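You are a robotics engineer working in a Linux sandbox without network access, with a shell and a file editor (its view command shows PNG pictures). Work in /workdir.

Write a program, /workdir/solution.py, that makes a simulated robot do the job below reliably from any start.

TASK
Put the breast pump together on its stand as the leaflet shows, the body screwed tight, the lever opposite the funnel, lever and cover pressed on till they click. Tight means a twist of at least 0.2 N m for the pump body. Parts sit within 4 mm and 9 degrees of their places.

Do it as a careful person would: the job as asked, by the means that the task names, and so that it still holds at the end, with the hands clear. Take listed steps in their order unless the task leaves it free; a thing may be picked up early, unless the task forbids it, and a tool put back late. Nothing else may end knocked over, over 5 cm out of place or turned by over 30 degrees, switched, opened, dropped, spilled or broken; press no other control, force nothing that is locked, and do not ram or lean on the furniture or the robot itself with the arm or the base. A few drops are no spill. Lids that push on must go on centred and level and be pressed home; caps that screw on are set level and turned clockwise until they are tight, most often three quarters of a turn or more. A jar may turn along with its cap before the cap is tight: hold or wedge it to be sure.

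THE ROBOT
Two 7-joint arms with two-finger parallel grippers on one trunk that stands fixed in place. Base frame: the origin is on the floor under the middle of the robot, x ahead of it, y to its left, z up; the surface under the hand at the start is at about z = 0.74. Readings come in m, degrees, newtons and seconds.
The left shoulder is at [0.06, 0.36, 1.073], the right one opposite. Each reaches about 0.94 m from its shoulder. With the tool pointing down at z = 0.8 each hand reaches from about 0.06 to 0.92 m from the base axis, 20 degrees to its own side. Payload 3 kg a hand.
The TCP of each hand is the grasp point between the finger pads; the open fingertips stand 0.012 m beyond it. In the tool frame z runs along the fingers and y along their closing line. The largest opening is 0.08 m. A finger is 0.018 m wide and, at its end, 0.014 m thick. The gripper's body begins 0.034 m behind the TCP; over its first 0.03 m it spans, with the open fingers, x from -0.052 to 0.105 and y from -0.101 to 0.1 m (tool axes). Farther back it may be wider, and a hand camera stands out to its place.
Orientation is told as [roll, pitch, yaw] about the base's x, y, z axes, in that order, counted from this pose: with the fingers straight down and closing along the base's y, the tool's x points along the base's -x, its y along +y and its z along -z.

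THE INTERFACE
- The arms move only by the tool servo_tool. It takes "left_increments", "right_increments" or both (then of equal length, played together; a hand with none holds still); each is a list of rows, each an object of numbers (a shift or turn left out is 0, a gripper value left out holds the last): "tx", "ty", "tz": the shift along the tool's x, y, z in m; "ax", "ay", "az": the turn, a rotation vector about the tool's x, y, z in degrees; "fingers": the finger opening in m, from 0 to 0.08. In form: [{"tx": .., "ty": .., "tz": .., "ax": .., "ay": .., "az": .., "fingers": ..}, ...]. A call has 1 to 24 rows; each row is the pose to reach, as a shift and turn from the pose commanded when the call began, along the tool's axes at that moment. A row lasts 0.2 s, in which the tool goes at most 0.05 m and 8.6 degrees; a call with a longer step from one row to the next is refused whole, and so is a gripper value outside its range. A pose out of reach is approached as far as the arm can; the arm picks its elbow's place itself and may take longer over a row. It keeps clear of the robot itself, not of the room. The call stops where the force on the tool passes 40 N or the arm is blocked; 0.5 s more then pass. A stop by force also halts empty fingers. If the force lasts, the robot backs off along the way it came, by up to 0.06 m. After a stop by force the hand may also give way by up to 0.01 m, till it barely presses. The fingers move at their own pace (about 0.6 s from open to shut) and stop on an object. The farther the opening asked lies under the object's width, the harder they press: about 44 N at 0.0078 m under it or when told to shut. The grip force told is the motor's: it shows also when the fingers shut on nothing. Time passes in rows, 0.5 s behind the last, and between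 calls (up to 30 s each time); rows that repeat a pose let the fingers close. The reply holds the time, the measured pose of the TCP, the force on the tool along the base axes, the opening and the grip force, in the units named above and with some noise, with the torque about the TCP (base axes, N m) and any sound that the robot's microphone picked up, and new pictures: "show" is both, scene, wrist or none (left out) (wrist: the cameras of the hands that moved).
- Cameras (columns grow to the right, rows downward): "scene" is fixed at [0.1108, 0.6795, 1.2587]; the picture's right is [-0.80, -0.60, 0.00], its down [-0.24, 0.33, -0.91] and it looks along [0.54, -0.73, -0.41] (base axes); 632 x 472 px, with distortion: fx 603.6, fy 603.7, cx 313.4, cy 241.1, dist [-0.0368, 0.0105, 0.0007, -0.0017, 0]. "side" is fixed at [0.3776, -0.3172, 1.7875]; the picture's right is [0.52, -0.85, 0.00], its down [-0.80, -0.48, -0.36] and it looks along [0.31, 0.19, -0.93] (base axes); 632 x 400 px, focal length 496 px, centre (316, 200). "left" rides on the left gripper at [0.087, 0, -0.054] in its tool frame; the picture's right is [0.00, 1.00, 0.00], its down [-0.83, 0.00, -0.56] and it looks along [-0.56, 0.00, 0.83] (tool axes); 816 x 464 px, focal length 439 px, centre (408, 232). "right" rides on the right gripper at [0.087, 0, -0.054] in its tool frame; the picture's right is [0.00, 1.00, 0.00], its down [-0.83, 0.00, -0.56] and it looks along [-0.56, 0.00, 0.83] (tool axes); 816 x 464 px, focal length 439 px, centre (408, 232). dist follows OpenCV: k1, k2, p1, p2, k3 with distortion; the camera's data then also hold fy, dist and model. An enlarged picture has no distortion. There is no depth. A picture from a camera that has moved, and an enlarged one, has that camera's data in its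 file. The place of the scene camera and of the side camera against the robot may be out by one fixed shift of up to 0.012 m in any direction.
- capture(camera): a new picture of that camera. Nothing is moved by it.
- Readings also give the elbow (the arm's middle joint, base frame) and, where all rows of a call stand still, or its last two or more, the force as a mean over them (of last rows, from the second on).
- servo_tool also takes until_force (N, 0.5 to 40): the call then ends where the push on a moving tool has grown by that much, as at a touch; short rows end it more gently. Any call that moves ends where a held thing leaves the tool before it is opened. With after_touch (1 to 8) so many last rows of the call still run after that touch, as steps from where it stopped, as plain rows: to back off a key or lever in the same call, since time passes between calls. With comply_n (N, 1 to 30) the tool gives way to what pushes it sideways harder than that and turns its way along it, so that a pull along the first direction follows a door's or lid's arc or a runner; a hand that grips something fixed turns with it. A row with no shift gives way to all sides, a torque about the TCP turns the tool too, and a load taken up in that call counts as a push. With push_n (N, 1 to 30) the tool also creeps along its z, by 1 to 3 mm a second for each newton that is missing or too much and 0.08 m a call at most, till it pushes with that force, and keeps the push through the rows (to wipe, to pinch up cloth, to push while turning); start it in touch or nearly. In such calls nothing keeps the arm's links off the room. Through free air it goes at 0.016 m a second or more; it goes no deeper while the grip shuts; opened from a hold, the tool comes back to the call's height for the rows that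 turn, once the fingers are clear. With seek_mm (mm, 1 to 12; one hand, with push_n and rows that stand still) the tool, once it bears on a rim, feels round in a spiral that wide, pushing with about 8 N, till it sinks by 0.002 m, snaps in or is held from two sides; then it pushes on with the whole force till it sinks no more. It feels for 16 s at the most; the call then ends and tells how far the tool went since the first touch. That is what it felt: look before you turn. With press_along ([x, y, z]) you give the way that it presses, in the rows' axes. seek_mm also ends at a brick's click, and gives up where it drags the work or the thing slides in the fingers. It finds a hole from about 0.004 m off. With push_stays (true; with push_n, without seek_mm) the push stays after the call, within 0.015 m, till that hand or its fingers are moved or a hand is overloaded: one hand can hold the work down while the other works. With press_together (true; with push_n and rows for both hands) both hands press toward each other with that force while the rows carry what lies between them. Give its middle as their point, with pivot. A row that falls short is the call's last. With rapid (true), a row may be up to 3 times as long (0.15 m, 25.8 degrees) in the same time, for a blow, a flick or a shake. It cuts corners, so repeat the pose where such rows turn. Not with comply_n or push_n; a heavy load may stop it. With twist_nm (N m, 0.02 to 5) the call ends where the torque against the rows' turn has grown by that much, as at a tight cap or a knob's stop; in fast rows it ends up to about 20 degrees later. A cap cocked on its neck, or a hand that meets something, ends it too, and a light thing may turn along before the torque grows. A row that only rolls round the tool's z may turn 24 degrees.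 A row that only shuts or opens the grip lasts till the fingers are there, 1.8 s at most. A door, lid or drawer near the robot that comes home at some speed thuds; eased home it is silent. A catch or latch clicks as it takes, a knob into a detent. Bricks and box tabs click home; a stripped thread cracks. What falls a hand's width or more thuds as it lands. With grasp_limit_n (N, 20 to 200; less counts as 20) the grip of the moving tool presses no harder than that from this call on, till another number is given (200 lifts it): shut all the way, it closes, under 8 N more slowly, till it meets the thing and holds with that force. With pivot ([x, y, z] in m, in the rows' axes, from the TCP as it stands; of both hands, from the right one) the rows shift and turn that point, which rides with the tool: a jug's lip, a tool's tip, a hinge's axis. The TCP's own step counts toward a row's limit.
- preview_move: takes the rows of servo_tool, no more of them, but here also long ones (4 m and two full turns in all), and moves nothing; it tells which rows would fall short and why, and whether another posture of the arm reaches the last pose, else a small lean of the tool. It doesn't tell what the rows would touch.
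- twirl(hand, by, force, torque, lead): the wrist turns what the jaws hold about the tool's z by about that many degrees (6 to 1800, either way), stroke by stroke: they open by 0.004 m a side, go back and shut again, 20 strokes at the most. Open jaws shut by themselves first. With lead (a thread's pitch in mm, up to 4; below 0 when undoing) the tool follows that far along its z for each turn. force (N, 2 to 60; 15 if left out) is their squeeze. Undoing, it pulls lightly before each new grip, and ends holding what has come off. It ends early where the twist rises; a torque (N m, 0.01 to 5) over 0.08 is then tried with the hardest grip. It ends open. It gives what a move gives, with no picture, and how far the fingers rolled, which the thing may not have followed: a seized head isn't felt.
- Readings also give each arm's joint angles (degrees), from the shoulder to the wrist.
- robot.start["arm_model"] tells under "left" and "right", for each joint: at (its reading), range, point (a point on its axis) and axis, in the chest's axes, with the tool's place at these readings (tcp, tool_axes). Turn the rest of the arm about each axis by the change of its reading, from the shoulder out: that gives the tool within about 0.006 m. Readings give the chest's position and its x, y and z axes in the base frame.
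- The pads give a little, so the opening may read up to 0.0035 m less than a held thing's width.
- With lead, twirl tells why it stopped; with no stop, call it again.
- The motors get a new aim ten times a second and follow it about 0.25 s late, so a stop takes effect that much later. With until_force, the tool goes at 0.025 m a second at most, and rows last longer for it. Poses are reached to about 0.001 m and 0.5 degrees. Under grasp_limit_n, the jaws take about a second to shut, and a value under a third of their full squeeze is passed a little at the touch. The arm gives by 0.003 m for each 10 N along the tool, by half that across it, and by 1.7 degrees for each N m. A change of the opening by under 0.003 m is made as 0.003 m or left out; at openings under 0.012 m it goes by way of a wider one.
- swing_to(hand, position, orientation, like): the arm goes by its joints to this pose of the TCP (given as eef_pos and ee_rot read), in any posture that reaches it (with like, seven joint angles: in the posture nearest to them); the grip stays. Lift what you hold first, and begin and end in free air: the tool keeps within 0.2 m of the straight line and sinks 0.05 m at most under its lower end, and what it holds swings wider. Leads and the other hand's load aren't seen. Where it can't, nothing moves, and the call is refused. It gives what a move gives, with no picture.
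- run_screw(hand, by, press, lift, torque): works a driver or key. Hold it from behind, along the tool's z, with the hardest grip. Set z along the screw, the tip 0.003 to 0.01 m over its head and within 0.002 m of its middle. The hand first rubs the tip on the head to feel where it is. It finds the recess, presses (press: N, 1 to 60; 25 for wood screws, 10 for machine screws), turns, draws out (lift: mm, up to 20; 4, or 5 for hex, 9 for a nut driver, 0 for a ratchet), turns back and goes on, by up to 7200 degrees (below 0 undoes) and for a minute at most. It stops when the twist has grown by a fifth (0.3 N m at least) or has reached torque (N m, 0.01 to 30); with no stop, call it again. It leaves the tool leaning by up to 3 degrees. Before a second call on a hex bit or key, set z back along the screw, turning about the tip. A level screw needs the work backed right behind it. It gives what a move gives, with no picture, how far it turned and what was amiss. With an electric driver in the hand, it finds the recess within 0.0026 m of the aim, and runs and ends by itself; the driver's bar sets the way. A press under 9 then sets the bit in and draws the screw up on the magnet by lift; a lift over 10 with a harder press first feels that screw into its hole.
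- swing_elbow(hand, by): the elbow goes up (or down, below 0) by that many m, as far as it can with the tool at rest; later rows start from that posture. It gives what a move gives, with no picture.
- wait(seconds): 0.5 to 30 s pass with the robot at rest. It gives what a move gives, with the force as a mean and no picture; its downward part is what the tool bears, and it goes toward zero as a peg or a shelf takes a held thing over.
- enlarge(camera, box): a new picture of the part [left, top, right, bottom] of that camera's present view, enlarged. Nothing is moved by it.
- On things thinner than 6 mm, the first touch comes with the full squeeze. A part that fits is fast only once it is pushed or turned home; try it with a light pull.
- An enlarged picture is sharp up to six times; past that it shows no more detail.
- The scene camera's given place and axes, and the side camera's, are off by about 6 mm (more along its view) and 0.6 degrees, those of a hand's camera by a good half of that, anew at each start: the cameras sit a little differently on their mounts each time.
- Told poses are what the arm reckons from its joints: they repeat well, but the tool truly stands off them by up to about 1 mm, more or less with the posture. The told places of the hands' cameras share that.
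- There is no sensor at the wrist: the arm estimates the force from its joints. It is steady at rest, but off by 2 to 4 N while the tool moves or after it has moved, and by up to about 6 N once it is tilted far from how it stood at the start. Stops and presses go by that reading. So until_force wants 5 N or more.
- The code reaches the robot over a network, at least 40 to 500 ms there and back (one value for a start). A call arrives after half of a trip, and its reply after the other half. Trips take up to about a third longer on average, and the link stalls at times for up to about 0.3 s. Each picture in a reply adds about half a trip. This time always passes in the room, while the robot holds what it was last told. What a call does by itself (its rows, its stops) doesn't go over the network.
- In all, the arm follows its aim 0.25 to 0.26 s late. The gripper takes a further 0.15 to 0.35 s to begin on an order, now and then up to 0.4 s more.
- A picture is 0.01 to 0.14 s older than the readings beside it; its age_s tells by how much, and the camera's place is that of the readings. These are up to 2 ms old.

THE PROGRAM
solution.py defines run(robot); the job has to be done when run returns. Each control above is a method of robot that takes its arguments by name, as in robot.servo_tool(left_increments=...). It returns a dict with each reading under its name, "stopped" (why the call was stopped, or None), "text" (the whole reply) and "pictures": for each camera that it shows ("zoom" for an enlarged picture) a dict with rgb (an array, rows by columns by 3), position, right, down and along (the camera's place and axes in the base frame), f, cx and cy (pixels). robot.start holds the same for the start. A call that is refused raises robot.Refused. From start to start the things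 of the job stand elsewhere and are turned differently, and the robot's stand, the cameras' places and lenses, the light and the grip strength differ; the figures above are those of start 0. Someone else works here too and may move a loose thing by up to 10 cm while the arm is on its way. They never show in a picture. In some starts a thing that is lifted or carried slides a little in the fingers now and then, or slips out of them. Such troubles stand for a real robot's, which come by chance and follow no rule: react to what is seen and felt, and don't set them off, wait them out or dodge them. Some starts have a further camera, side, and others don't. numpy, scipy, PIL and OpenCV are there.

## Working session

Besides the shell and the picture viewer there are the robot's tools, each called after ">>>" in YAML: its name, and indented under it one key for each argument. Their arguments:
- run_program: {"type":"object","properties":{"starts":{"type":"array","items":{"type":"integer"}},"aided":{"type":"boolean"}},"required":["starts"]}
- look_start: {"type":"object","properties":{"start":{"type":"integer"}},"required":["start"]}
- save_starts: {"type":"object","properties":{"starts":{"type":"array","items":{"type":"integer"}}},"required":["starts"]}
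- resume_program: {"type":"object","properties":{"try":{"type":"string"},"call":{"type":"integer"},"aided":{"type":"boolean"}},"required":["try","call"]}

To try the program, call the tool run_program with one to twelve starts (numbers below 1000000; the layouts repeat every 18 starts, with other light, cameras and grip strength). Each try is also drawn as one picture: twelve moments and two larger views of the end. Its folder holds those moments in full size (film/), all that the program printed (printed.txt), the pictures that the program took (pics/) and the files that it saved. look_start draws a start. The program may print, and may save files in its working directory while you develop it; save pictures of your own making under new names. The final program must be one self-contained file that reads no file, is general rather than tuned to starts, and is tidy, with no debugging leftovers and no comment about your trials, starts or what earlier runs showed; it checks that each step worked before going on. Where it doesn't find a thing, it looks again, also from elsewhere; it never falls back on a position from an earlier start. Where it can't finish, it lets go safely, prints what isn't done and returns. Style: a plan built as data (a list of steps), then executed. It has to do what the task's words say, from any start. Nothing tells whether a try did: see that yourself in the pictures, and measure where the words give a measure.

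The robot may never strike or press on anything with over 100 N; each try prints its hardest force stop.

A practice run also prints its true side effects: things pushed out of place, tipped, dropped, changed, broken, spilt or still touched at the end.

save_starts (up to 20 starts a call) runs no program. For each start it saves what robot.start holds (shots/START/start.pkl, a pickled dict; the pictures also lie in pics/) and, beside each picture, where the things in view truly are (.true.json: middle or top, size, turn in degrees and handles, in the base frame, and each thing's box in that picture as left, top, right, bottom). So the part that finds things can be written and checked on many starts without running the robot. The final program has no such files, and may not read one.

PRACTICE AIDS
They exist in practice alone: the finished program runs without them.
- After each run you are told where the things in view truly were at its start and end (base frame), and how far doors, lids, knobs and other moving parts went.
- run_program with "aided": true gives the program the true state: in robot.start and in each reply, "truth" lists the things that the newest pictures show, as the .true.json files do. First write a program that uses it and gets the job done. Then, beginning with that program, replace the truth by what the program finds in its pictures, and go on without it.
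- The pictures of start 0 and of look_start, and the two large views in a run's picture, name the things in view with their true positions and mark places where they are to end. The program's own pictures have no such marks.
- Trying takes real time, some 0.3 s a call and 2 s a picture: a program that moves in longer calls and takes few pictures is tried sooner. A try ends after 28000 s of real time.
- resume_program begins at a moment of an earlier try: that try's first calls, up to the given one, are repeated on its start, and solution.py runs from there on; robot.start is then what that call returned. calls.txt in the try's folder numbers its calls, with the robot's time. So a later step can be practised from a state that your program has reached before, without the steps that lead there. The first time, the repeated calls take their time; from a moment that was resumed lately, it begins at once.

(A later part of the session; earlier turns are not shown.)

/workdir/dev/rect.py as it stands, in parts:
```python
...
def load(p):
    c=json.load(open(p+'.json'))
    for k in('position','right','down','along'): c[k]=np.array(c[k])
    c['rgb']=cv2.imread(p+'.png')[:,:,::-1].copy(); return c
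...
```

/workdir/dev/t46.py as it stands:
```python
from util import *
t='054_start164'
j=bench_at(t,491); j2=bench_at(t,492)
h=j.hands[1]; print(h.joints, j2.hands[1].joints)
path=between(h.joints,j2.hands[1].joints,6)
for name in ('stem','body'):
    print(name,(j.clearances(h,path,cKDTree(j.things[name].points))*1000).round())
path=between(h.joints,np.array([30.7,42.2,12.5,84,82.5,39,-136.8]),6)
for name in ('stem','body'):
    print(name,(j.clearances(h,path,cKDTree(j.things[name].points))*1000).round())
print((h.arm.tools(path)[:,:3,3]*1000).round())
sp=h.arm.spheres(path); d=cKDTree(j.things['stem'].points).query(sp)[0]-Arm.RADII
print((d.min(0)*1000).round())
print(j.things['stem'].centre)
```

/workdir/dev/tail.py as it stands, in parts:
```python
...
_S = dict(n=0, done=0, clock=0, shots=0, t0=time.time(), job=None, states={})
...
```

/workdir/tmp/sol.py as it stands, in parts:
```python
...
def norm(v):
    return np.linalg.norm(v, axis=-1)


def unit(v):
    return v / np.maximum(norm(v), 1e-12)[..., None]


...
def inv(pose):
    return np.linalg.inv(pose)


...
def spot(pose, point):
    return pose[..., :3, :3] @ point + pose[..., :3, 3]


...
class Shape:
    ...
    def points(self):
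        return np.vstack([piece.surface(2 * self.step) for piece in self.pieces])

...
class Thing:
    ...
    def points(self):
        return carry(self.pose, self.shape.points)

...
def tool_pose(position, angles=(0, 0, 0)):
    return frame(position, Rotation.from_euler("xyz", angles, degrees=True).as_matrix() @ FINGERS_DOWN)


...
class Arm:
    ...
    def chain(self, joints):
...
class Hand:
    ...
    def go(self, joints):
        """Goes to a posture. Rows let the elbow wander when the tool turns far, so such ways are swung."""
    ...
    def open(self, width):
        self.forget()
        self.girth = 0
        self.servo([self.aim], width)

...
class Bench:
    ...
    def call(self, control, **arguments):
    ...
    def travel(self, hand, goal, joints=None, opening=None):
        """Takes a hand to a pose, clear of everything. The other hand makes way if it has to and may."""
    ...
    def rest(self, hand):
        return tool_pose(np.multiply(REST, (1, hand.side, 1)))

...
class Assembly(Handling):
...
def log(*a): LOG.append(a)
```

View /workdir/tmp/a.png

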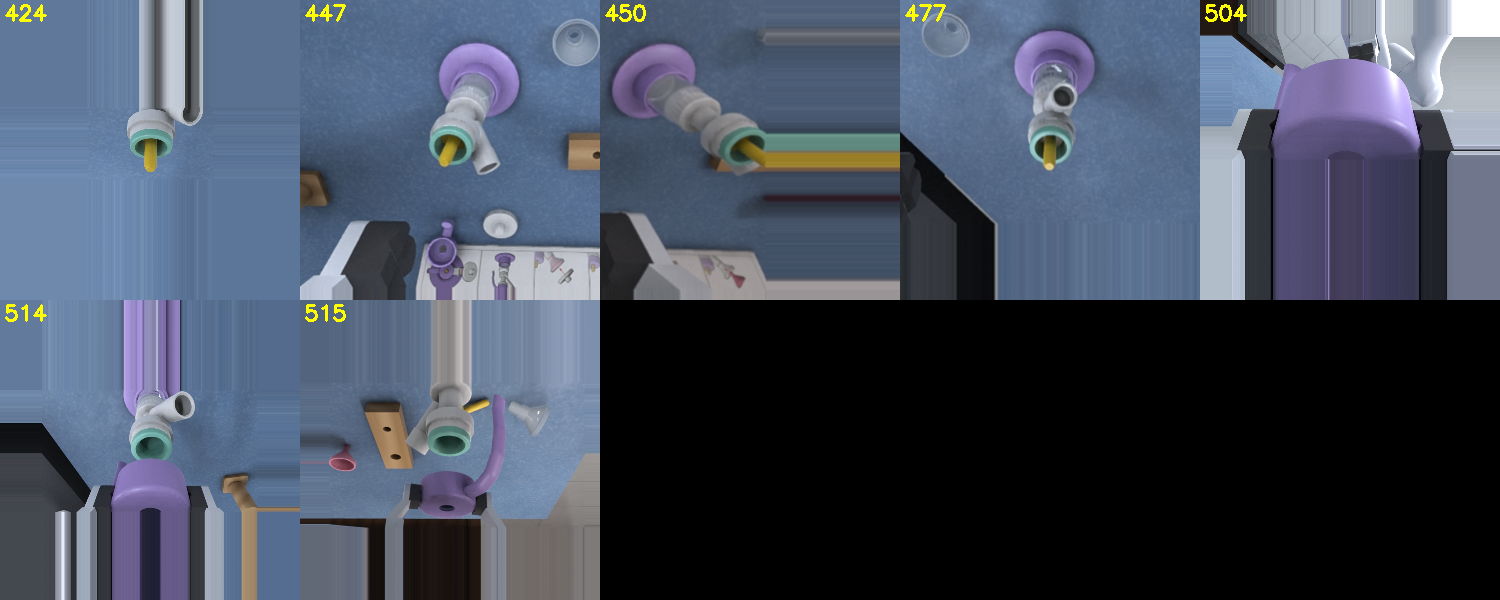

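```bash
cd /workdir && grep -n "PALM\|FINGER =\|PAD =\|def gripper\|def fingers" -A3 src/b_shapes.py | head -40; cat > dev/t48.py <<'E'
from util import *
rows=[]
for d in sorted(glob.glob('runs/05[234]_start*')):
    t=d.split('/')[-1]
    st,S=pickle.load(open(f'{d}/states.pkl','rb'))
    calls=[l.split() for l in open(f'{d}/calls.txt') if l[0].isdigit()]
    for a,b in zip(calls,calls[1:]):
        n=int(b[0])
        if b[3]=='swing_to' and n in S and n+1 in S:
            dq=[np.array(S[n+1]['hands'][k]['joints'])-S[n]['hands'][k]['joints'] for k in (0,1)]
            k=int(np.argmax([abs(q).max() for q in dq]))
            dp=norm((S[n+1]['hands'][k]['tool']-S[n]['hands'][k]['tool'])[:3,3])
            rows.append((t,n,float(b[1])-float(a[1]),abs(dq[k]),dp,a[3]))
pickle.dump(rows,open('tmp/swings.pkl','wb'))
for r in rows:
    if r[0]=='054_start164': print(r[1],round(r[2],1),r[3].round(),round(r[4],2),r[5])
E
python3 dev/t48.py | tail -75
```

```text
39:PAD = Shape([Hull(box((-8.4, 8.4), (0, 9.5), (-5.2, 9.7)) + box((-6.1, 6.1), (0, 9.5), (12,)))], step=0.7 * MM)
40:FINGER = Shape([Hull(box((-9, 9), (0, 14.5), (-5.5, 10)) + box((-7, 7), (0, 14.5), (12,))),
41-                Hull(box((-9, 9), (8.5, 16), (-5.5,)) + box((-10.5, 10.5), (12, 26), (-21, -36)))])
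42:PALM = Shape([Hull(box((-18, 18), (-101, 101), (-34,)) + box((-27, 27), (-104, 104), (-80, -102))),
43-              Hull(box((-53, -27), (-22, 22), (-84, -44))),
44-              Hull(box((72,), (-14, 14), (-62,)) + box((94,), (-14, 14), (-46,)) + box((108,), (-14, 14), (-67,))
45-                   + box((87,), (-14, 14), (-83,))),
--
51:def fingers(tool, width, shape=FINGER):
52-    return [Thing(shape, tool @ turn(Z, side) @ frame(Y * width / 2)) for side in (0, 180)]
53-
54-
55:def gripper(tool, width):
56:    return fingers(tool, width) + [Thing(PALM, tool)]
57-
58-
223 6.4 [ 1. 15.  1.  0.  0.  0.  1.] 0.14 servo_tool
230 4.4 [0. 0. 0. 0. 0. 0. 0.] 0.0 servo_tool
243 4.2 [0. 0. 0. 0. 0. 0. 0.] 0.0 servo_tool
257 5.3 [0. 0. 0. 0. 0. 0. 0.] 0.0 servo_tool
269 5.3 [0. 0. 0. 0. 0. 0. 0.] 0.0 servo_tool
275 4.5 [0. 0. 0. 0. 0. 0. 0.] 0.0 servo_tool
291 2.7 [0. 0. 0. 0. 0. 0. 0.] 0.0 servo_tool
295 14.8 [0. 0. 0. 0. 0. 0. 0.] 0.0 enlarge
308 4.1 [0. 6. 0. 0. 1. 7. 1.] 0.06 enlarge
323 3.1 [0. 0. 0. 0. 0. 0. 0.] 0.0 servo_tool
329 2.9 [0. 0. 0. 0. 0. 0. 0.] 0.0 capture
332 3.2 [0. 0. 0. 0. 0. 0. 0.] 0.0 capture
335 3.2 [0. 0. 0. 0. 0. 0. 0.] 0.0 capture
338 3.2 [0. 0. 0. 0. 0. 0. 0.] 0.0 capture
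341 2.7 [0. 0. 0. 0. 0. 0. 0.] 0.0 capture
344 2.8 [0. 0. 0. 0. 0. 0. 0.] 0.0 capture
347 3.0 [0. 0. 0. 0. 0. 0. 0.] 0.0 capture
350 3.1 [0. 0. 0. 0. 0. 0. 0.] 0.0 capture
353 2.5 [0. 0. 0. 0. 0. 0. 0.] 0.0 capture
356 3.2 [0. 0. 0. 0. 0. 0. 0.] 0.0 capture
359 27.0 [0. 0. 0. 0. 0. 0. 0.] 0.0 capture
369 4.1 [0. 0. 0. 0. 0. 0. 0.] 0.0 enlarge
374 3.5 [0. 0. 0. 0. 0. 0. 0.] 0.0 servo_tool
425 10.1 [0. 0. 0. 0. 0. 0. 0.] 0.0 enlarge
427 3.1 [0. 0. 0. 0. 0. 0. 0.] 0.0 servo_tool
445 5.1 [  2.  70.   0.  43.   2.  42. 163.] 0.45 servo_tool
451 3.0 [10. 33.  1. 31.  6.  8. 57.] 0.22 capture
454 3.1 [ 8. 35. 15. 31.  3.  9. 67.] 0.22 capture
457 3.3 [ 7. 18.  1. 25. 11.  5. 70.] 0.16 capture
460 3.2 [ 7. 18.  1. 25. 12.  5. 70.] 0.16 capture
463 2.8 [14.  3.  3.  4.  2.  3. 52.] 0.2 capture
466 2.8 [14.  3.  3.  3.  2.  3. 52.] 0.2 capture
469 3.1 [ 6. 31.  2. 39.  6. 14. 62.] 0.16 capture
472 3.1 [ 2. 31.  2. 39.  5. 14. 62.] 0.16 capture
475 3.2 [27. 10.  5. 11.  3.  1.  2.] 0.29 capture
478 3.2 [27. 10.  5. 10.  4.  2.  2.] 0.29 capture
481 34.9 [ 26.  60.  14.  38.  23.  35. 145.] 0.44 capture
491 7.3 [  5.  20.  23.  21. 113.   4. 170.] 0.31 enlarge
493 6.6 [ 53.  54.   7.   9.  94.  46. 190.] 0.3 servo_tool
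506 7.0 [ 35.  71.  16.  50.  83.  30. 127.] 0.64 enlarge
508 7.3 [ 54.  55.  17.   1.  84.  23. 156.] 0.31 servo_tool
511 3.2 [38. 28.  6. 13. 26. 23. 61.] 0.4 servo_tool
533 4.9 [ 8.  4.  4. 12.  0. 23. 39.] 0.11 enlarge
544 2.8 [ 6. 16.  0. 22.  3. 45. 58.] 0.22 servo_tool
547 3.9 [ 2. 12.  5.  6. 16. 19. 99.] 0.12 capture
550 2.8 [12. 33.  1. 31.  6.  8. 57.] 0.22 capture
553 3.0 [12. 33.  1. 31.  6.  8. 57.] 0.22 capture
556 3.3 [ 7. 18.  1. 25. 10.  5. 70.] 0.16 capture
559 3.2 [ 7. 18.  1. 25. 11.  5. 70.] 0.16 capture
562 2.8 [14.  3.  3.  4.  2.  3. 52.] 0.2 capture
565 2.8 [14.  3.  3.  3.  2.  3. 52.] 0.2 capture
568 3.0 [ 6. 31.  2. 39.  5. 14. 62.] 0.16 capture
571 3.0 [ 6. 31.  2. 39.  5. 14. 62.] 0.16 capture
574 3.2 [30. 11.  2. 11.  4.  1.  2.] 0.29 capture
577 2.6 [28. 10.  4. 11.  4.  1.  2.] 0.29 capture
580 33.5 [26. 34.  3. 33. 11.  5. 92.] 0.28 capture
582 3.1 [34. 34.  7. 25. 30. 12. 16.] 0.54 servo_tool
594 2.3 [33.  0.  3.  2. 38.  7. 17.] 0.4 servo_tool
597 3.3 [20. 66.  8. 45. 51.  5. 91.] 0.47 servo_tool
609 3.7 [10.  5.  4.  6. 24. 32. 47.] 0.17 enlarge
611 2.6 [ 2. 18.  4. 16.  4. 19. 39.] 0.12 servo_tool
632 2.0 [ 4. 18.  6.  3.  8. 10. 20.] 0.15 servo_tool
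636 8.5 [ 4. 33.  3. 37.  2. 23. 24.] 0.13 enlarge
640 12.3 [23.  4.  1.  7. 38. 18. 93.] 0.17 enlarge
644 14.9 [ 5.  6.  3.  8. 30. 48. 76.] 0.24 enlarge
654 2.9 [ 3.  2.  2. 17. 32. 57.  7.] 0.23 enlarge
656 4.8 [ 30.  54.   7.  47.  49.  50. 137.] 0.24 servo_tool
678 2.4 [14. 24.  7.  1. 28. 13. 38.] 0.2 servo_tool
682 8.4 [37. 61.  6. 58. 21.  2. 85.] 0.51 enlarge
684 2.8 [17. 23.  4. 20. 31. 41. 63.] 0.24 servo_tool
694 3.1 [16. 24.  3. 22. 32. 41. 42.] 0.24 enlarge
696 4.4 [ 24.  85.  12.  58.  49.  10. 123.] 0.55 servo_tool
718 2.7 [10. 35.  8. 11. 27. 15. 48.] 0.25 servo_tool
722 6.6 [13. 72.  5. 60. 31. 29. 17.] 0.35 enlarge
724 3.1 [34. 50.  4. 48. 22.  5. 75.] 0.45 servo_tool
```

```bash
cd /workdir && sed -n 36,58p src/b_shapes.py; cat >> dev/t46.py <<'E'
top=j.things['stem'].points[np.argmax(j.things['stem'].points[:,2])]
print(top)
pts,axes,tools=h.arm.chain(path)
for k in range(10,len(path),2):
    w=pts[k,5]; e=pts[k,3]; f=unit(axes[k,4]*((e-w)@axes[k,4])); inward=-np.sign(h.arm.points[0,1])*axes[k,5]
    print(k,(spot(inv(tools[k]),top)*1000).round(), 'wrist',(w*1000).round(),'rel forearm',(np.array([(top-w)@f,(top-w)@inward,(top-w)@np.cross(f,inward)])*1000).round(), inward)
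E
python3 dev/t46.py | tail -11; cat dev/e_.py | head -30; cat dev/build.py
```

```text
PERCHES = {"lever": [frame((21 * MM, 0, 75 * MM))]}

# The gripper in the tool's axes. A finger is drawn with its pad at y = 0.
PAD = Shape([Hull(box((-8.4, 8.4), (0, 9.5), (-5.2, 9.7)) + box((-6.1, 6.1), (0, 9.5), (12,)))], step=0.7 * MM)
FINGER = Shape([Hull(box((-9, 9), (0, 14.5), (-5.5, 10)) + box((-7, 7), (0, 14.5), (12,))),
                Hull(box((-9, 9), (8.5, 16), (-5.5,)) + box((-10.5, 10.5), (12, 26), (-21, -36)))])
PALM = Shape([Hull(box((-18, 18), (-101, 101), (-34,)) + box((-27, 27), (-104, 104), (-80, -102))),
              Hull(box((-53, -27), (-22, 22), (-84, -44))),
              Hull(box((72,), (-14, 14), (-62,)) + box((94,), (-14, 14), (-46,)) + box((108,), (-14, 14), (-67,))
                   + box((87,), (-14, 14), (-83,))),
              Hull(box((82,), (-7, 7), (-76, -64)) + box((25,), (-7, 7), (-102, -90))),
              Lathe([(0, -150), (46, -150), (46, -100), (33, -92), (0, -92)]),
              Hull(box((-25, 25), (-90, 90), (-135, -102)))], step=4 * MM)


def fingers(tool, width, shape=FINGER):
    return [Thing(shape, tool @ turn(Z, side) @ frame(Y * width / 2)) for side in (0, 180)]


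def gripper(tool, width):
    return fingers(tool, width) + [Thing(PALM, tool)]


[0.49 0.11 0.95]
10 [  87.  215. -128.] wrist [ 622.   -3. 1029.] rel forearm [ -6. 141. 125.] [-0.43  0.89  0.15]
12 [  69.  214. -107.] wrist [ 615.    2. 1036.] rel forearm [-16. 111. 146.] [-0.35  0.89  0.28]
14 [ 52. 209. -90.] wrist [ 608.    7. 1044.] rel forearm [-26.  79. 160.] [-0.27  0.88  0.4 ]
16 [ 40. 200. -77.] wrist [ 600.   13. 1051.] rel forearm [-36.  45. 167.] [-0.17  0.85  0.51]
18 [ 30. 191. -68.] wrist [ 592.   18. 1059.] rel forearm [-46.  11. 168.] [-0.07  0.8   0.6 ]
20 [ 24. 181. -64.] wrist [ 584.   23. 1067.] rel forearm [-56. -23. 161.] [0.03 0.73 0.68]
22 [ 21. 172. -64.] wrist [ 575.   28. 1075.] rel forearm [-66. -54. 148.] [0.13 0.66 0.74]
24 [ 19. 164. -68.] wrist [ 566.   33. 1083.] rel forearm [-75. -82. 129.] [0.23 0.57 0.79]
26 [ 19. 157. -75.] wrist [ 556.   39. 1091.] rel forearm [ -84. -106.  105.] [0.34 0.48 0.81]
28 [ 20. 151. -86.] wrist [ 546.   44. 1099.] rel forearm [ -93. -124.   77.] [0.43 0.38 0.82]
from ed import ed
ed('f', '''self.width, self.force = (''','self.width, self.force, self.torque = (',
'"grip_width", "contact_force"','"grip_width", "contact_force", "ft_torque"',
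'''        self.torque, self.squeeze = np.array(reply[f"{self.name}_ft_torque"]), reply[f"{self.name}_grasp_force"]  # dev
''','''        self.squeeze = reply[f"{self.name}_grasp_force"]  # dev
''')
ed('i','6, 32, 0.6','6, 32, 0.35',
('    def stroke(','    def turn_body'),'''    def stroke(self, hand, degrees, press=False, step=12):
        """Rolls the hand clockwise; with press, it leans on the thread and follows it down."""
        rolls = np.linspace(0, degrees, int(abs(degrees) / step) + 2)
        sinks = (2 + rolls * PITCH / 360) * press
        return hand.servo([above(-sink) @ hand.aim @ turn(Z, roll) for roll, sink in zip(rolls, sinks)])

''',
('    def tighten(','    def face('),'''    def tighten(self, hand, holder):
        """Turns in short strokes, till the arms at rest bear a firm twist after three in a row.

        The fingers slip before the twist grows too large. For the hand to go back, the bottle is let turn along.
        """
        start = hand.aim
        for _ in range(10):
            holder.open(0.062)
            hand.slide(start)
            unloaded, firm = hand.torque - holder.torque, 0
            holder.grip(0.053, SHAPES["bottle"])
            for _ in range(int(min(90, hand.arm.roll_room(hand.joints, 1)) / 7.5)):
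                if self.stroke(hand, 7.5, step=4):
                    break
                firm = firm + 1 if (hand.torque - holder.torque - unloaded)[2] / 2 > TIGHT else 0
                log("tighten", firm, difference(start, hand.tool)[1][2], (hand.torque - holder.torque - unloaded)[2] / 2, hand.torque[2], holder.torque[2], hand.force, holder.width * 1000)
"""build.py [-r try call] [-e experiment.py] | final"""
import sys,glob,pickle,base64,zlib,re
src=''.join(open(f).read() for f in sorted(glob.glob('/workdir/src/[a-z]_*.py'))); a=sys.argv[1:]
if a==['final']:
    src=''.join(l for l in src.splitlines(True) if not re.match(r'\s*log\(',l) and not l.rstrip().endswith('# dev'))
else:
    src+=open('/workdir/dev/tail.py').read()
    if '-r' in a:
        t,n=a[a.index('-r')+1],int(a[a.index('-r')+2]); st,S=pickle.load(open(f'/workdir/runs/{t}/states.pkl','rb'))
        src+='RESUME = pickle.loads(zlib.decompress(base64.b64decode(%r)))\n'%base64.b64encode(zlib.compress(pickle.dumps(dict(start=st,state=S[n],n=n))))
    if '-e' in a: src+=open(a[a.index('-e')+1]).read()
compile(src,'s','exec'); open('/workdir/solution.py','w').write(src); print(len(src.splitlines()),'lines')
```

```bash
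cd /workdir && cat dev/tail.py; cat dev/x6.py | head -30; sed -n 420,428p runs/054_start164/calls.txt
```

```text
# ---- dev harness
import pickle, time, traceback, base64, zlib, os
np.set_printoptions(precision=2, suppress=True, linewidth=250, legacy='1.25')
_S = dict(n=0, done=0, clock=0, shots=0, t0=time.time(), job=None, states={})
_f = open('log.txt', 'w')
def _fmt(x):
    if isinstance(x, (float, np.floating)) or (isinstance(x, np.ndarray) and x.ndim == 0): return '%.3g' % x
    if isinstance(x, (list, tuple)): return '(' + ' '.join(map(_fmt, x)) + ')'
    if isinstance(x, np.ndarray): return '[' + ' '.join('%g' % round(v, 1 if abs(x).max() > 1.5 else 2) for v in x.ravel()) + ']'
    if isinstance(x, dict): return ' '.join(k + _fmt(v) for k, v in x.items())
    return str(x)
def log(*a): print('#%d %.0fs' % (_S['n'], _S['clock']), *map(_fmt, a), file=_f, flush=True)
def shot(views, things, job):
    ims = []
    for v in views:
        im = np.array(v.picture['rgb'])
        for t in things:
            tr = Trace(t, v, list(job.things.values()), 2 * MM)
            if len(tr.local):
                for p, s in zip(tr.pixels.round().astype(int), tr.support()): im[p[1]-1:p[1]+2, p[0]-1:p[0]+2] = (0, 255, 0) if s > .4 else (255, 0, 0)
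        ims.append(cv2.resize(im, (816, 464))[::-1, ::-1])
    name = 'v%03d.jpg' % _S['n']; cv2.imwrite(name, np.hstack(ims)[..., ::-1]); return name
def _state(j):
    return dict(things={n: t.pose for n, t in j.things.items()}, pump=list(j.pump), extra=dict(done=_S['done'], fitter=j.fitter and j.fitter.name, clicks=j.clicks),
                hands=[dict(aim=h.aim, tool=h.tool, width=h.width, joints=h.joints, mount=h.camera.mount, hold=h.hold, busy=h.busy, girth=h.girth, load=[n for n, t in j.things.items() if t is h.load]) for h in j.hands])
class _Robot:
    def __init__(s, r): s.r = r; s.Refused = r.Refused; s.start = r.start
    def __getattr__(s, k):
        def f(**a):
            if _S['job']: _S['states'][_S['n']] = _state(_S['job'])
            _S['n'] += 1; r = getattr(s.r, k)(**a); _S['clock'] = r.get('clock', _S['clock']); _S['last'] = r
            ex = [l for l in r['text'].split('\n') if l and not l.startswith(('left_', 'right_', 'chest', 'clock', 'left j', 'right j', 'stops so'))]
            if k not in ('enlarge', 'capture') and (ex or r['stopped']): log('TEXT', k, ' / '.join(ex)[:400])
            return r
        return f
_init = Bench.__init__
def _new(self, robot):
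    _init(self, robot); _S['job'] = self
    if RESUME:
        st = RESUME['state']; self.things = {n: Thing(SHAPES[n], p) for n, p in st['things'].items()}; self.pump = st['pump']
        _S['done'] = st['extra']['done']; self.fitter = self.hands[st['extra']['fitter'] == 'right']; self.clicks = st['extra'].get('clicks', 0)
        top = np.zeros(CELLS[::-1]); top[50:520, 50:300] = 1; self.table_top = ndimage.distance_transform_edt(top) * CELL
        for h, d in zip(self.hands, st['hands']):
            h.aim, h.camera.mount, h.hold, h.busy = d['aim'], d['mount'], d['hold'], d['busy']
            h.girth = d.get('girth', 0); h.load = self.things[d['load'][0]] if d['load'] else None
        self.call('wait', seconds=0.5)
Bench.__init__ = _new
_run = run
def run(robot):
    r = _Robot(robot); _S['aided'] = 'truth' in robot.start
    if RESUME:
        r.start = RESUME['start']; _S['n'] = RESUME['n']
        for h in ('left', 'right'): r.start['pictures'][h]['rgb'] = np.zeros((464, 816, 3), np.uint8)
    try: (EXPERIMENT or _run)(r)
    except BaseException: log(traceback.format_exc()); print(traceback.format_exc().split('\n')[-2])
    if _S['job']: _S['states'][_S['n']] = _state(_S['job'])
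    st = {k: v for k, v in r.start.items() if k not in ('pictures', 'truth', 'text')}
    st['pictures'] = {h: {k: v for k, v in r.start['pictures'][h].items() if k != 'rgb'} for h in ('left', 'right')}
    pickle.dump((st, _S['states']), open('states.pkl', 'wb')); log('END real', time.time() - _S['t0'], 'cpu', time.process_time())
RESUME = None
EXPERIMENT = None
def tru(job, *names, cam='scene'):
    if not _S.get('aided'): return
    T = job.call('capture', camera=cam).get('truth')
    if T:
        T = T if isinstance(T, dict) else {t['name']: t for t in T}
        log('TRUTH', *[(k.split()[-1], np.array(t['centre']) * 1000, t.get('yaw'), t.get('tilt')) for k, t in T.items() if k.split()[-1] in names])
    return T
def EXPERIMENT(robot):
    job = Assembly(robot); print(carry_out(job, PLAN[:4]))
    stroke = job.stroke
    def tighten(hand, holder, start, lean):
        log('variant', 'lean', lean)
        for lap in range(6):
            holder.open(0.062)
            hand.slide(frame(start[:3, 3], hand.aim[:3, :3])); hand.slide(start); f0 = hand.force
            hand.slide(above(-lean) @ start, 2 * MM)
            unloaded = hand.torque - holder.torque; log('variant', 'F', (hand.force - f0)[2])
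            holder.grip(0.053, SHAPES["bottle"])
            for _ in range(int(min(90, hand.arm.roll_room(hand.joints, 1)) / 7.5)):
                if hand.servo([above(-k * 3.75 * PITCH / 360) @ hand.aim @ turn(Z, 3.75 * k) for k in (1, 2)]): break
                start = above(-7.5 * PITCH / 360) @ start
                t = (hand.torque - holder.torque - unloaded)[2] / 2
                log("tighten", 0, difference(start, hand.tool)[1][2], t, hand.torque[2], holder.torque[2], hand.force - f0, holder.width * 1000)
                tru(job, "body", "bottle")
                if t > 0.55: return start
        return start
    def both(hand, holder):
        start = hand.aim
        for lean in (4, 4, 7, 0): start = tighten(hand, holder, start, lean)
    job.tighten = both; job.screw('body')
    tru(job, 'body', 'bottle', 'valve')
420 814.3 s servo_tool
421 815.7 s servo_tool
422 817.1 s servo_tool
423 817.8 s enlarge
424 818.5 s enlarge
425 828.6 s swing_to
426 829.8 s servo_tool
427 832.9 s swing_to
428 835.5 s servo_tool
```

```bash
cd /workdir && cat src/c_fit.py src/d_find.py; sed -n 1,36p src/b_shapes.py
```

```text
# ------------------------------------------------------------------ fitting outlines to pictures

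def slack(shift, rise, lean, spin):
    """How far a pose is expected to be off: sideways and upward in mm, leaning and spinning in degrees."""
    return np.array([shift * MM, shift * MM, rise * MM, lean * DEG, lean * DEG, spin * DEG])


FIXED = slack(1e-3, 1e-3, 1e-3, 1e-3)
STANDING = slack(8, 0.4, 0.2, 15)
LYING = slack(8, 1.5, 4, 15)
LOOSE = slack(5, 5, 8, 8)
IN_STAND = slack(3, 0.7, 1, 8)
ON_SEAT = slack(2, 3, 3, 8)
POSTURE = slack(0.5, 0.5, 0.06, 0.06)
MOUNT = slack(4, 4, 0.5, 0.5)


@dataclass(eq=False)
class Camera:
    """Holds the correction from a camera's told pose to its true one."""
    mount: np.ndarray = field(default_factory=lambda: np.eye(4))


class View:
    def __init__(self, picture, camera, blockers=(), play=POSTURE):
        self.picture, self.camera, self.blockers, self.play = picture, camera, list(blockers), play
        self.f, self.middle = picture["f"], np.array([picture["cx"], picture["cy"]]) - 0.5
        axes = Rotation.from_matrix(np.c_[picture["right"], picture["down"], picture["along"]]).as_matrix()
        self.told = frame(picture["position"], axes)
        self.size = np.array(picture["rgb"].shape[1::-1])
        self.nudge = np.eye(4)

    @property
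    def pose(self):
        return self.told @ self.camera.mount @ self.nudge

    @cached_property
    def tones(self):
        return np.log(cv2.GaussianBlur(np.asarray(self.picture["rgb"], np.float32), (0, 0), 0.7) + 120)

    @cached_property
    def grain(self):
        return np.median(norm(self.tones[2::4, ::4] - self.tones[:-2:4, ::4]))

    def project(self, points):
        local = carry(inv(self.pose), np.atleast_2d(points))
        depth = np.maximum(local[:, 2], 1e-3)
        return self.middle + self.f * local[:, :2] / depth[:, None], depth

    def covers(self, pixels, border=3):
        return ((pixels > border) & (pixels < self.size - 1 - border)).all(-1)


class Trace:
    """A thing's outline in one view, and the picture's edges found across it."""

    def __init__(self, thing, view, others, reach, spacing=1):
        self.thing, self.view = thing, view
        eye, form = view.pose[:3, 3], thing.pose @ thing.squash
        local, tangents = thing.shape.outline(spot(inv(form), eye), spacing)
        points = carry(form, local)
        pixels, depth = view.project(points)
        along = view.project(carry(form, local + tangents * 0.1 * MM))[0] - pixels
        seen = np.flatnonzero(view.covers(pixels) & (norm(along) * depth > 0.02 * MM * view.f))
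        for other in view.blockers + [t for t in others if t is not thing]:
            if len(seen):
                seen = seen[~other.hides(points[seen] + unit(eye - points[seen]) * MM, eye)]
        self.local, self.pixels = carry(thing.squash, local[seen]), pixels[seen]
        self.across = unit(along[seen])[:, ::-1] * [1, -1]
        self.scale = depth[seen] / view.f
        if len(seen):
            self.offsets, self.strength = self.edges(int(np.clip(reach / np.median(self.scale), 5, 70)))

    def edges(self, span, keep=6):
        steps = np.arange(-span - 2, span + 3)
        line = self.pixels[:, None] + steps[:, None] * self.across[:, None]
        sideways = (self.across[:, ::-1] * [1, -1] * np.clip(0.35 * MM / self.scale, 0.5, 2)[:, None])[:, None]
        tones = np.mean([cv2.remap(self.view.tones, (line + k * sideways).astype(np.float32), None, cv2.INTER_CUBIC,
                                   borderMode=cv2.BORDER_REPLICATE) for k in range(-2, 3)], axis=0)
        slope = norm(tones[:, 2:] - tones[:, :-2])
        low, mid, high = slope[:, :-2], slope[:, 1:-1], slope[:, 2:]
        floor = 3 * self.view.grain + 0.012 + 0.35 * ndimage.maximum_filter1d(mid, 9, axis=1)
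        strength = np.where((mid > low) & (mid >= high), mid ** 3 / (mid ** 3 + floor ** 3), 0)
        offsets = steps[2:-2] + np.clip(0.5 * (high - low) / np.maximum(2 * mid - low - high, 1e-9), -0.5, 0.5)
        best = np.argsort(-strength, axis=1)[:, :keep]
        return np.take_along_axis(offsets, best, 1), np.take_along_axis(strength, best, 1)

    def misses(self, blur):
        """The outline's points now, how far the edges lie from them, and how well each edge matches."""
        points = carry(self.thing.pose, self.local)
        pixels = self.view.project(points)[0]
        moved = ((pixels - self.pixels) * self.across).sum(1)
        miss = (self.offsets - moved[:, None]) * self.scale[:, None]
        blur = np.hypot(blur, 0.5 * self.scale)
        return points, pixels, miss, self.strength * np.exp(-0.5 * (miss / blur[:, None]) ** 2), blur

    def pull(self, blur):
        points, pixels, miss, match, blur = self.misses(blur)
        total = match.sum(1)
        slant = ((pixels - self.view.middle) * self.across).sum(1) / self.view.f
        direction = np.c_[self.across, -slant] @ self.view.pose[:3, :3].T
        return points, direction, (match * miss).sum(1) / (total + 1e-9), 0.15 * total / (total + 0.15) / blur ** 2

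    def support(self):
        return self.misses(0.4 * MM)[3].max(1)


def fit(groups, views, others=(), reach=6 * MM, spacing=1, cameras=(), anchors=(), rounds=3):
    """Moves groups of things, given as (things, slack), till their outlines lie on the views' edges.

    Listed cameras have their mounts corrected too; anchors are (thing, view) pairs known to be in place.
    Returns the traces of the things.
    """
    owner = {thing: k for k, (things, _) in enumerate(groups) for thing in things}
    blocks = list(range(len(groups))) + list(views) + list(cameras)
    columns = {block: np.arange(6 * k, 6 * k + 6) for k, block in enumerate(blocks)}
    prior = np.concatenate([s for _, s in groups] + [v.play for v in views] + [MOUNT] * len(cameras)) ** -2.0
    gone = np.zeros(len(prior))
    scene = list(owner) + [thing for thing in others if thing not in owner]
    for view in views:
        view.nudge = np.eye(4)
    for lap in range(rounds):
        span = max(reach / 2 ** lap, 1.5 * MM)
        traces = [Trace(thing, view, scene, span, spacing) for thing in owner for view in views
                  if view.covers(view.project(carry(thing.pose, thing.shape.points[::40]))[0]).any()]
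        traces = [t for t in traces + [Trace(thing, view, (), span) for thing, view in anchors] if len(t.local) > 5]
        for blur in np.geomspace(span / 2.5, max(span / 10, 0.2 * MM), 7):
            pivots = [things[0].centre for things, _ in groups]
            matrix, vector = np.diag(prior), -prior * gone
            for k, (things, _) in enumerate(groups):
                if all(thing.shape.round for thing in things):
                    spin = np.r_[0, 0, 0, things[0].pose[:3, 2]]
                    matrix[np.ix_(columns[k], columns[k])] += 1e7 * np.outer(spin, spin)
            for trace in traces:
                points, direction, miss, weight = trace.pull(blur)
                eye = trace.view.pose
                by_eye = -np.c_[direction @ eye[:3, :3], np.cross(points - eye[:3, 3], direction) @ eye[:3, :3]]
                terms = {trace.view.camera: by_eye, trace.view: by_eye}
                if trace.thing in owner:
                    k = owner[trace.thing]
                    terms[k] = np.c_[direction, np.cross(points - pivots[k], direction)]
                used = np.concatenate([columns[block] for block in terms if block in columns])
                slopes = np.hstack([term for block, term in terms.items() if block in columns])
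                matrix[np.ix_(used, used)] += slopes.T @ (slopes * weight[:, None])
                vector[used] += slopes.T @ (weight * miss)
            step = 1.4 * np.linalg.solve(matrix, vector)
            gone += step
            for thing, k in owner.items():
                thing.pose = twist(step[columns[k]], pivots[k]) @ thing.pose
            for view in views:
                view.nudge = view.nudge @ twist(step[columns[view]])
            for camera in cameras:
                camera.mount = camera.mount @ twist(step[columns[camera]])
    return traces


def support(traces, things):
    """The share of the things' visible outlines that lies on edges."""
    matches = np.concatenate([np.zeros(3)] + [trace.support() for trace in traces if trace.thing in things])
    return matches.mean()


def nudges(size):
    return [np.eye(4)] + [frame(sign * size * axis) for axis in (X, Y) for sign in (-1, 1)]


def refit(things, play, views, others, changes, enough=0.6):
    """Fits a group from several changes of its pose, till one is supported well enough; keeps the best."""
    starts, best = [thing.pose for thing in things], (-1, None)
    for change, reach in [(changes[0], 2.5 * MM)] + [(change, 6 * MM) for change in changes]:
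        for thing, start in zip(things, starts):
            thing.pose = change @ start
        found = support(fit([(things, play)], views, others, reach), things)
        if found > best[0] + 0.025:
            best = found, [thing.pose for thing in things]
        if best[0] > enough:
            break
    for thing, pose in zip(things, best[1]):
        thing.pose = pose
    return best[0]


# ------------------------------------------------------------------ finding things on the table

# Red against blue, and green against both, as logarithms counted from the table's own hue.
HUES = {"table": (0, 0), "white": (0.3, 0), "purple": (0.17, -0.5), "yellow": (1.5, 0.9), "green": (0.07, 0.5),
        "pink": (0.75, -0.7), "wood": (0.92, 0.11)}
LABEL = {colour: k + 1 for k, colour in enumerate(HUES)}
CELL, CORNER, CELLS = 3 * MM, np.array([0.15, -0.84]), (350, 560)
LEVELS = np.arange(2, 120, 5) * MM
LEDGES = (0, 0, 8, 22)  # a fallen part lies mostly on the table, else on a foot plate or the block


def silhouette(view, things, border=5):
    mask = np.zeros(view.size[::-1], np.uint8)
    for thing, chunk in ((thing, chunk) for thing in things for chunk in thing.shape.chunks):
        pixels, depth = view.project(carry(thing.pose, chunk))
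        if (depth > 0.01).sum() > 2:
            cv2.fillConvexPoly(mask, cv2.convexHull(pixels[depth > 0.01].clip(-2e4, 2e4).astype(np.int32)), 1)
    return cv2.dilate(mask, np.ones((2 * border + 1,) * 2)) > 0


def map_to_view(view, height=0):
    back = inv(view.pose)
    lens = np.array([[view.f, 0, view.middle[0]], [0, view.f, view.middle[1]], [0, 0, 1]])
    return lens @ np.c_[back[:3, :2] * CELL, spot(back, np.r_[CORNER, TABLE + height])]


def from_above(view, image, height=0):
    return cv2.warpPerspective(image, map_to_view(view, height), CELLS, flags=cv2.INTER_NEAREST | cv2.WARP_INVERSE_MAP)


def colour_labels(view):
    tones = np.log(cv2.GaussianBlur(np.asarray(view.picture["rgb"], np.float32), (0, 0), 1) + 4)
    hues = tones @ np.array([[1, -1], [0, 2], [-1, -1]], np.float32)
    hidden = silhouette(view, view.blockers)
    plain = hues[~hidden & (np.abs(hues[..., 1] - np.median(hues[::5, ::5, 1])) < 0.15)][::7]
    hues -= np.median(plain[plain[:, 0] < np.percentile(plain[:, 0], 12) + 0.17], axis=0)
    nearest = np.argmin([(hues[..., 0] - a) ** 2 + (hues[..., 1] - b) ** 2 for a, b in HUES.values()], axis=0)
    return np.where(hidden, 0, nearest + 1).astype(np.uint8)


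def share_of(colours, thing, view, labels):
    """How much of a thing's place in a view has one of the colours; nothing, if too little of it shows."""
    pixel = np.median(norm(thing.points - view.pose[:3, 3])) / view.f
    inside = labels[(ndimage.distance_transform_edt(silhouette(view, [thing], 0)) * pixel > 2 * MM) & (labels > 0)]
    return np.isin(inside, [LABEL[colour] for colour in colours]).mean() if len(inside) * pixel ** 2 > 0.011 ** 2 else 0


def vanished(thing, view, labels):
    return share_of(["table"], thing, view, labels) > 0.6


class Overview:
    """Maps of where each colour stands over the table, voted from several views."""

    def __init__(self, views):
        self.views, self.labels = views, [colour_labels(view) for view in views]
        bare = np.any([from_above(v, labels) == LABEL["table"] for v, labels in zip(views, self.labels)], axis=0)
        patches = ndimage.label(ndimage.binary_opening(bare, iterations=3))[0]
        cells = np.argwhere(patches == np.argmax(np.bincount(patches.ravel(), minlength=2)[1:]) + 1)
        self.top = np.zeros(bare.shape, np.uint8)
        if len(cells):
            cv2.fillConvexPoly(self.top, cv2.convexHull(cells[:, ::-1].astype(np.int32)), 1)
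        for view, labels in zip(views, self.labels):
            beyond = cv2.warpPerspective(self.top, map_to_view(view), labels.shape[::-1]) == 0
            labels[beyond & np.isin(labels, (LABEL["white"], LABEL["wood"]))] = 0

    def leave_out(self, things):
        for view, labels in zip(self.views, self.labels):
            labels[silhouette(view, things)] = 0

    def misses(self, thing):
        """In how many views the bare table shows where a thing should be."""
        return sum(vanished(thing, view, labels) for view, labels in zip(self.views, self.labels))

    def agreement(self, thing):
        """How well a thing's silhouettes coincide with the patches of its colour."""
        both = either = 0
        for view, labels in zip(self.views, self.labels):
            inside = silhouette(view, [thing], 0)
            near = cv2.dilate(inside.view(np.uint8), np.ones((25, 25))) > 0
            inside, seen = inside[near], labels[near]
            coloured, bare = seen == LABEL[thing.shape.colour], seen == LABEL["table"]
            both += (inside & coloured).sum()
            either += (inside & bare | coloured).sum() + 0.15 * (inside & ~bare & ~coloured).sum()
        return both / (either + 50)

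    def maps(self, colour):
        layers = []
        for height in LEVELS:
            votes = np.array([from_above(view, labels, height) for view, labels in zip(self.views, self.labels)])
            yes, no = ((votes == LABEL[c]).sum(0, dtype=np.float32) for c in (colour, "table"))
            layers.append(np.minimum((yes - 2 * no) / (yes + 2 * no + 1), self.top))
        return np.array(layers)


def resting_poses(name, maps, _views):
    """For each way a thing can rest, the poses whose footprints best match the maps."""
    shape = SHAPES[name]
    most = 1 if name == "leaflet" else max(2, sum(other.colour == shape.colour for other in SHAPES.values()))
    half = int(shape.radius / CELL) + 6
    for rest in shape.rests[:1] if name in FIXTURES else shape.rests + PERCHES.get(name, []):
        levels = 1 if name in FIXTURES else np.searchsorted(LEVELS, carry(rest, shape.points)[:, 2].max())
        plan = np.pad(maps[:levels].max(0), half)
        best, chosen = np.full(maps[0].shape, -1, np.float32), np.zeros(maps[0].shape)
        for spin in np.arange(0, 1 if shape.round and abs(rest[2, 2]) > 0.999 else 360, min(15, 1 / shape.radius)):
            footprint = np.zeros((2 * half + 1,) * 2, np.uint8)
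            cells = (carry(turn(Z, spin) @ rest, shape.points)[:, :2] / CELL).round().astype(int) + half
            footprint[cells[:, 1], cells[:, 0]] = 1
            gap = np.ones((int(3 * shape.step / CELL) // 2 * 2 + 1,) * 2)
            inside = ndimage.binary_fill_holes(cv2.morphologyEx(footprint, cv2.MORPH_CLOSE, gap))
            halo = ndimage.binary_dilation(inside, iterations=5) & ~ndimage.binary_dilation(inside)
            template = (inside / inside.sum() - 0.7 * halo / halo.sum()).astype(np.float32)
            score = cv2.matchTemplate(plan, template, cv2.TM_CCORR)
            chosen[score > best] = spin
            best = np.maximum(best, score)
        peaks = np.argwhere((best == ndimage.maximum_filter(best, 13)) & (best > 0.25))
        for row, column in sorted(peaks, key=lambda peak: -best[tuple(peak)])[:most]:
            yield frame(np.r_[CORNER + CELL * np.array([column, row]), TABLE]) @ turn(Z, chosen[row, column]) @ rest


def hugging(shape, lump, eyes, count=240):
    """Poses in any attitude that keep a shape inside a lump of cells, and on the rays that saw those cells."""
    dice, inside = np.random.default_rng(len(lump)), cKDTree(lump)
    points, seen = thinned(shape.points, shape.radius / 4), dice.choice(lump, 120)
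    rays = unit(seen - dice.choice(eyes, len(seen)))
    floors = TABLE + dice.choice(LEDGES, count) * MM
    poses = np.array([frame(lump.mean(0), rotation) @ frame(-points.mean(0))
                      for rotation in Rotation.from_quat(dice.normal(size=(count, 4))).as_matrix()])
    for lap in range(60):
        poses[:, 2, 3] = floors - (poses[:, 2, :3] @ shape.points.T).min(1)
        moved, rows = carry(poses, points), np.arange(len(poses))[:, None]
        along = moved @ rays.T - (seen * rays).sum(1)
        nearest = ((moved ** 2).sum(2, keepdims=True) - 2 * moved @ seen.T - along ** 2).argmin(1)
        on_rays = seen + along[rows, nearest, np.arange(len(seen)), None] * rays
        starts = np.hstack([moved, moved[rows, nearest]])
        pulls, middles = np.hstack([lump[inside.query(moved)[1]], on_rays]) - starts, starts.mean(1)
        arms = starts - middles[:, None]
        spins = np.cross(arms, pulls).sum(1) / (arms ** 2).sum((1, 2))[:, None]
        steps = np.c_[2 * pulls.mean(1) * (1, 1, 0), 3 * spins]
        order = np.argsort((pulls ** 2).sum((1, 2)))[:max(count - 7 * lap, 40)]
        poses, floors = np.array([twist(steps[k], middles[k]) @ poses[k] for k in order]), floors[order]
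    attitudes = poses[:, :3, 2 * shape.round:] * (1, 1, 1, 25)[2 * shape.round:]
    alike = np.abs(attitudes - attitudes[:, None]).max((2, 3)) < 0.17
    return poses[~np.tril(alike, -1).any(1)][:8]


def tumbled_poses(name, maps, views):
    """Poses for a part that may have fallen anyhow, at the weightiest lumps of its colour."""
    yield from resting_poses(name, maps, views)
    lumps = ndimage.label(maps > 0.45)[0]
    weights = np.bincount(lumps[LEVELS < 0.04].ravel(), np.maximum(maps[LEVELS < 0.04].ravel() - 0.45, 0) ** 2)
    for number in np.argsort(-weights)[:min(3, (weights > 0.5).sum())]:
        level, row, column = np.nonzero((lumps == number) & (maps > maps[lumps == number].max() - 0.2))
        lump = np.c_[CORNER + CELL * np.c_[column, row], TABLE + LEVELS[level]]
        eyes = [view.pose[:3, 3] for view in views if view.covers(view.project(lump.mean(0))[0]).any()]
        if eyes and name not in FIXTURES:
            yield from hugging(SHAPES[name], lump, eyes)


def resting_slack(thing):
    return STANDING if abs(thing.pose[2, 2]) > 0.999 else LYING


def find(names, guesses, least, overview, known):
    """Looks for the named things. Each goes where its outline fits best and nothing fits better."""
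    maps, offers, found = {}, [], {}
    overview.leave_out(known)
    for name in names:
        shape = SHAPES[name]
        if shape.colour not in maps:
            maps[shape.colour] = overview.maps(shape.colour)
        for pose in guesses(name, maps[shape.colour], overview.views):
            thing = Thing(shape, pose)
            traces = fit([([thing], resting_slack(thing))], overview.views, known, 10 * MM, spacing=2)
            thing.dbg = (support(traces, [thing]), overview.agreement(thing))  # dev
            offers.append((support(traces, [thing]) + overview.agreement(thing), name, thing))
    for merit, name, thing in sorted(offers, key=lambda offer: -offer[0]):
        taken = any((other.distance(thing.points) < 2 * MM).mean() > 0.1 for other in found.values())
        if merit > least and name not in found and not taken:
            found[name] = thing
    log("find", [(name, thing.dbg, found.get(name) is thing) for merit, name, thing in offers if merit > 1.2 or found.get(name) is thing])
    return found


# ------------------------------------------------------------------ the parts

PORT = frame(np.array([52, 0, 69.2]) * MM) @ turn(Y, 45)
HANDLE = [(-23.2, 15.9), (-37, 15.1), (-48.8, 7), (-57, -9.6), (-61, -33.6), (-60.5, -55), (-63.7, -72)]

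SHAPES = {
    "leaflet": Shape([Hull(box((-96, -92), (-210, 210), (3,)) + box((64, 68), (-210, 210), (265,))),
                      Hull(box((-94, 96), (-210, 210), (0, 2)))], "white", round=False, step=6 * MM),
    "block": Shape([Hull(box((-28, 28), (-90, 90), (0, 22)))], "wood", round=False, step=3 * MM),
    "post": Shape([Hull(box((-34, 34), (-38, 38), (0, 8))), Lathe([(0, 8), (21, 8), (21, 92), (19.5, 94), (0, 94)])],
                  "wood", round=False, step=2.5 * MM),
    "stand": Shape([Lathe([(0, 0), (57.8, 0), (57.9, 6.5), (32, 10), (32, 44.6), (30.8, 46), (29.5, 46), (27.1, 42.5),
                           (27.1, 12), (0, 12)])], "purple", step=3 * MM),
    "bottle": Shape([Lathe([(0, 0), (23.5, 0), (26.5, 3.3), (26.5, 68.5), (25.2, 71.5), (18.5, 80), (18.5, 94),
                            (16, 94), (16, 80), (0, 80)])], "white", soft=True),
    "valve": Shape([Lathe([(0, 0), (13.7, 0), (15.2, 2), (15.2, 12), (18, 12), (18, 14), (8, 14), (8, 23.5), (5.9, 24),
                           (5.9, 3), (0, 3)])], "yellow", step=1.5 * MM),
    "body": Shape([Lathe([(20, 0), (23.4, 0), (23.4, 16.7), (22, 18), (13, 18), (13, 58), (25, 58), (25, 70), (22, 70),
                          (22, 80), (18.9, 80), (18.9, 62), (9, 62), (9, 16), (20, 16)]),
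                   Lathe([(0, -56.5), (12.5, -56.5), (12.5, -20), (13.4, -20), (13.4, 0), (11.7, 0), (10.1, -2.5),
                          (10.1, -20), (0, -20)], PORT)], "white", round=False),
    "diaphragm": Shape([Lathe([(0, 0), (16.3, 0), (18.2, 2.5), (18.2, 16), (21.5, 16), (21.5, 23), (20.5, 24),
                               (16.4, 24), (14, 19.7), (14, 4.3), (0, 4.3)])], "green", soft=True),
    "stem": Shape([Lathe([(0, 0), (13.3, 0), (13.3, 3), (6, 3), (6, 41.2), (3.7, 45.7), (0, 45.7)])],
                  "yellow", step=1.5 * MM),
    "lever": Shape([Lathe([(23.4, 0), (25.5, 0), (25.5, 21.3), (24, 22.8), (6.8, 22.8), (6.8, 19), (22.3, 19),
                           (22.3, 2)])] + rod(HANDLE, 8.2, 16), "purple", round=False),
    "funnel": Shape([Lathe([(7.4, 0), (8.5, 0), (9.8, 2), (9.8, 18), (12.5, 18), (12.5, 30.5), (27.9, 51), (29.9, 51),
                            (29.9, 53), (27.9, 53), (27.9, 59), (26, 59), (26, 53), (7.4, 29)])], "white"),
    "cushion": Shape([Lathe([(4.5, 0), (5.9, 0), (6.8, 1.6), (6.8, 14), (24.4, 37.4), (24.4, 44), (22, 44), (22, 40),
                             (4.5, 17)])], "pink", soft=True),
    "cover": Shape([Lathe([(28.5, 0), (31, 0), (31, 9), (30, 10), (9, 10), (9, 22), (7.5, 24), (0, 24), (0, 7),
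                           (28.5, 7)])], "white"),
}
FIXTURES = ("leaflet", "block", "post")
PERCHES = {"lever": [frame((21 * MM, 0, 75 * MM))]}
```

```bash
cd /workdir && cp -r src tmp/src_054 && cat > dev/x7.py <<'E'
def EXPERIMENT(robot):
    job = Assembly(robot); left, right = job.hands
    a, b = np.array([34.1, 62.7, -8.6, 63, -32.1, 34.6, 34.1]), np.array([30.7, 42.2, 12.5, 84, 82.5, 39, -136.8])
    job.travel(right, job.rest(right))
    job.travel(left, tool_pose((0.6, 0.24, 1.15), (0, 12, -125))); left.busy = True
    job.travel(right, right.arm.tools(a[None])[0], a, 0.05)
    log('at', right.joints)
    job.call('capture', camera='scene')
    t = _S['clock']; right.go(b); log('swung', _S['clock'] - t, right.joints)
    for cam in ('scene', 'left'): job.call('capture', camera=cam)
    job.call('enlarge', camera='scene', box=[200, 100, 460, 300])
E
python3 dev/build.py -r 054_start164 424 -e dev/x7.py
```

```text
2296 lines
```

>>> resume_program:
  try: "054_start164"
  call: 424

```text
start 164: the program ran to its end; ended at 842 s after 12 calls; force stops 0; side effects: none; picture: runs/055_start164/film.png
truly, at the start (base frame, m): pump stand middle [0.492, 0.101, 0.763], turned 111.0 degrees; collecting bottle middle [0.644, 0.15, 0.787], turned 149.0 degrees; pump valve middle [0.728, 0.253, 0.752], turned -12.0 degrees; pump diaphragm middle [0.499, -0.082, 0.752], turned 104.0 degrees; pump stem middle [0.584, -0.123, 0.763], turned -49.0 degrees; pump funnel middle [0.42, 0.238, 0.769], turned 3.0 degrees; funnel cushion middle [0.709, 0.364, 0.762], turned 21.0 degrees; pump body middle [0.504, 0.385, 0.76], turned -93.0 degrees; pump lever middle [0.729, -0.025, 0.761], turned 77.0 degrees; funnel cover middle [0.774,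 0.116, 0.752], turned 98.0 degrees; funnel block middle [0.61, 0.325, 0.751], turned -90.0 degrees; lever post middle [0.69, -0.22, 0.787], turned -90.0 degrees
truly, at the end (base frame, m): pump stand middle [0.491, 0.102, 0.763], turned 111.0 degrees; collecting bottle middle [0.492, 0.103, 0.799], turned 120.0 degrees; pump valve middle [0.492, 0.103, 0.846], turned -68.0 degrees; pump diaphragm middle [0.492, 0.104, 0.909], turned 108.0 degrees; pump stem middle [0.491, 0.104, 0.924], turned -46.0 degrees; pump funnel middle [0.42, 0.238, 0.769], turned 3.0 degrees; funnel cushion middle [0.709, 0.364, 0.762], turned 21.0 degrees; pump body middle [0.505, 0.115, 0.873], turned -140.0 degrees; pump lever middle [0.729, -0.025, 0.761], turned 77.0 degrees; funnel cover middle [0.774, 0.116, 0.752], turned 98.0 degrees; funnel block middle [0.61, 0.325, 0.751], turned -90.0 degrees; leaflet middle [0.929, 0.176, 0.873], turned -92.0 degrees
```

```bash
cd /workdir && cat runs/055_start164/log.txt; ls runs/055_start164/pics | tail; python3 -c "
import cv2,glob,numpy as np
f=sorted(glob.glob('runs/055_start164/pics/*.png'))[-3:]
cv2.imwrite('tmp/a.png',np.hstack([cv2.resize(im,(int(im.shape[1]*480/im.shape[0]),480)) for im in map(cv2.imread,f)]))"
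```

```text
#431 834s at [34.4 62.9 -9 62.8 -31.3 34.7 33.6]
#433 840s swung 5.9 [28.9 42.6 15.1 83.9 80.8 37.9 -136.5]
#436 840s END real 623 cpu 1.28
473_zoom.json
473_zoom.png
481_scene.json
481_scene.png
483_scene.json
483_scene.png
484_left.json
484_left.png
485_zoom.json
485_zoom.png
```

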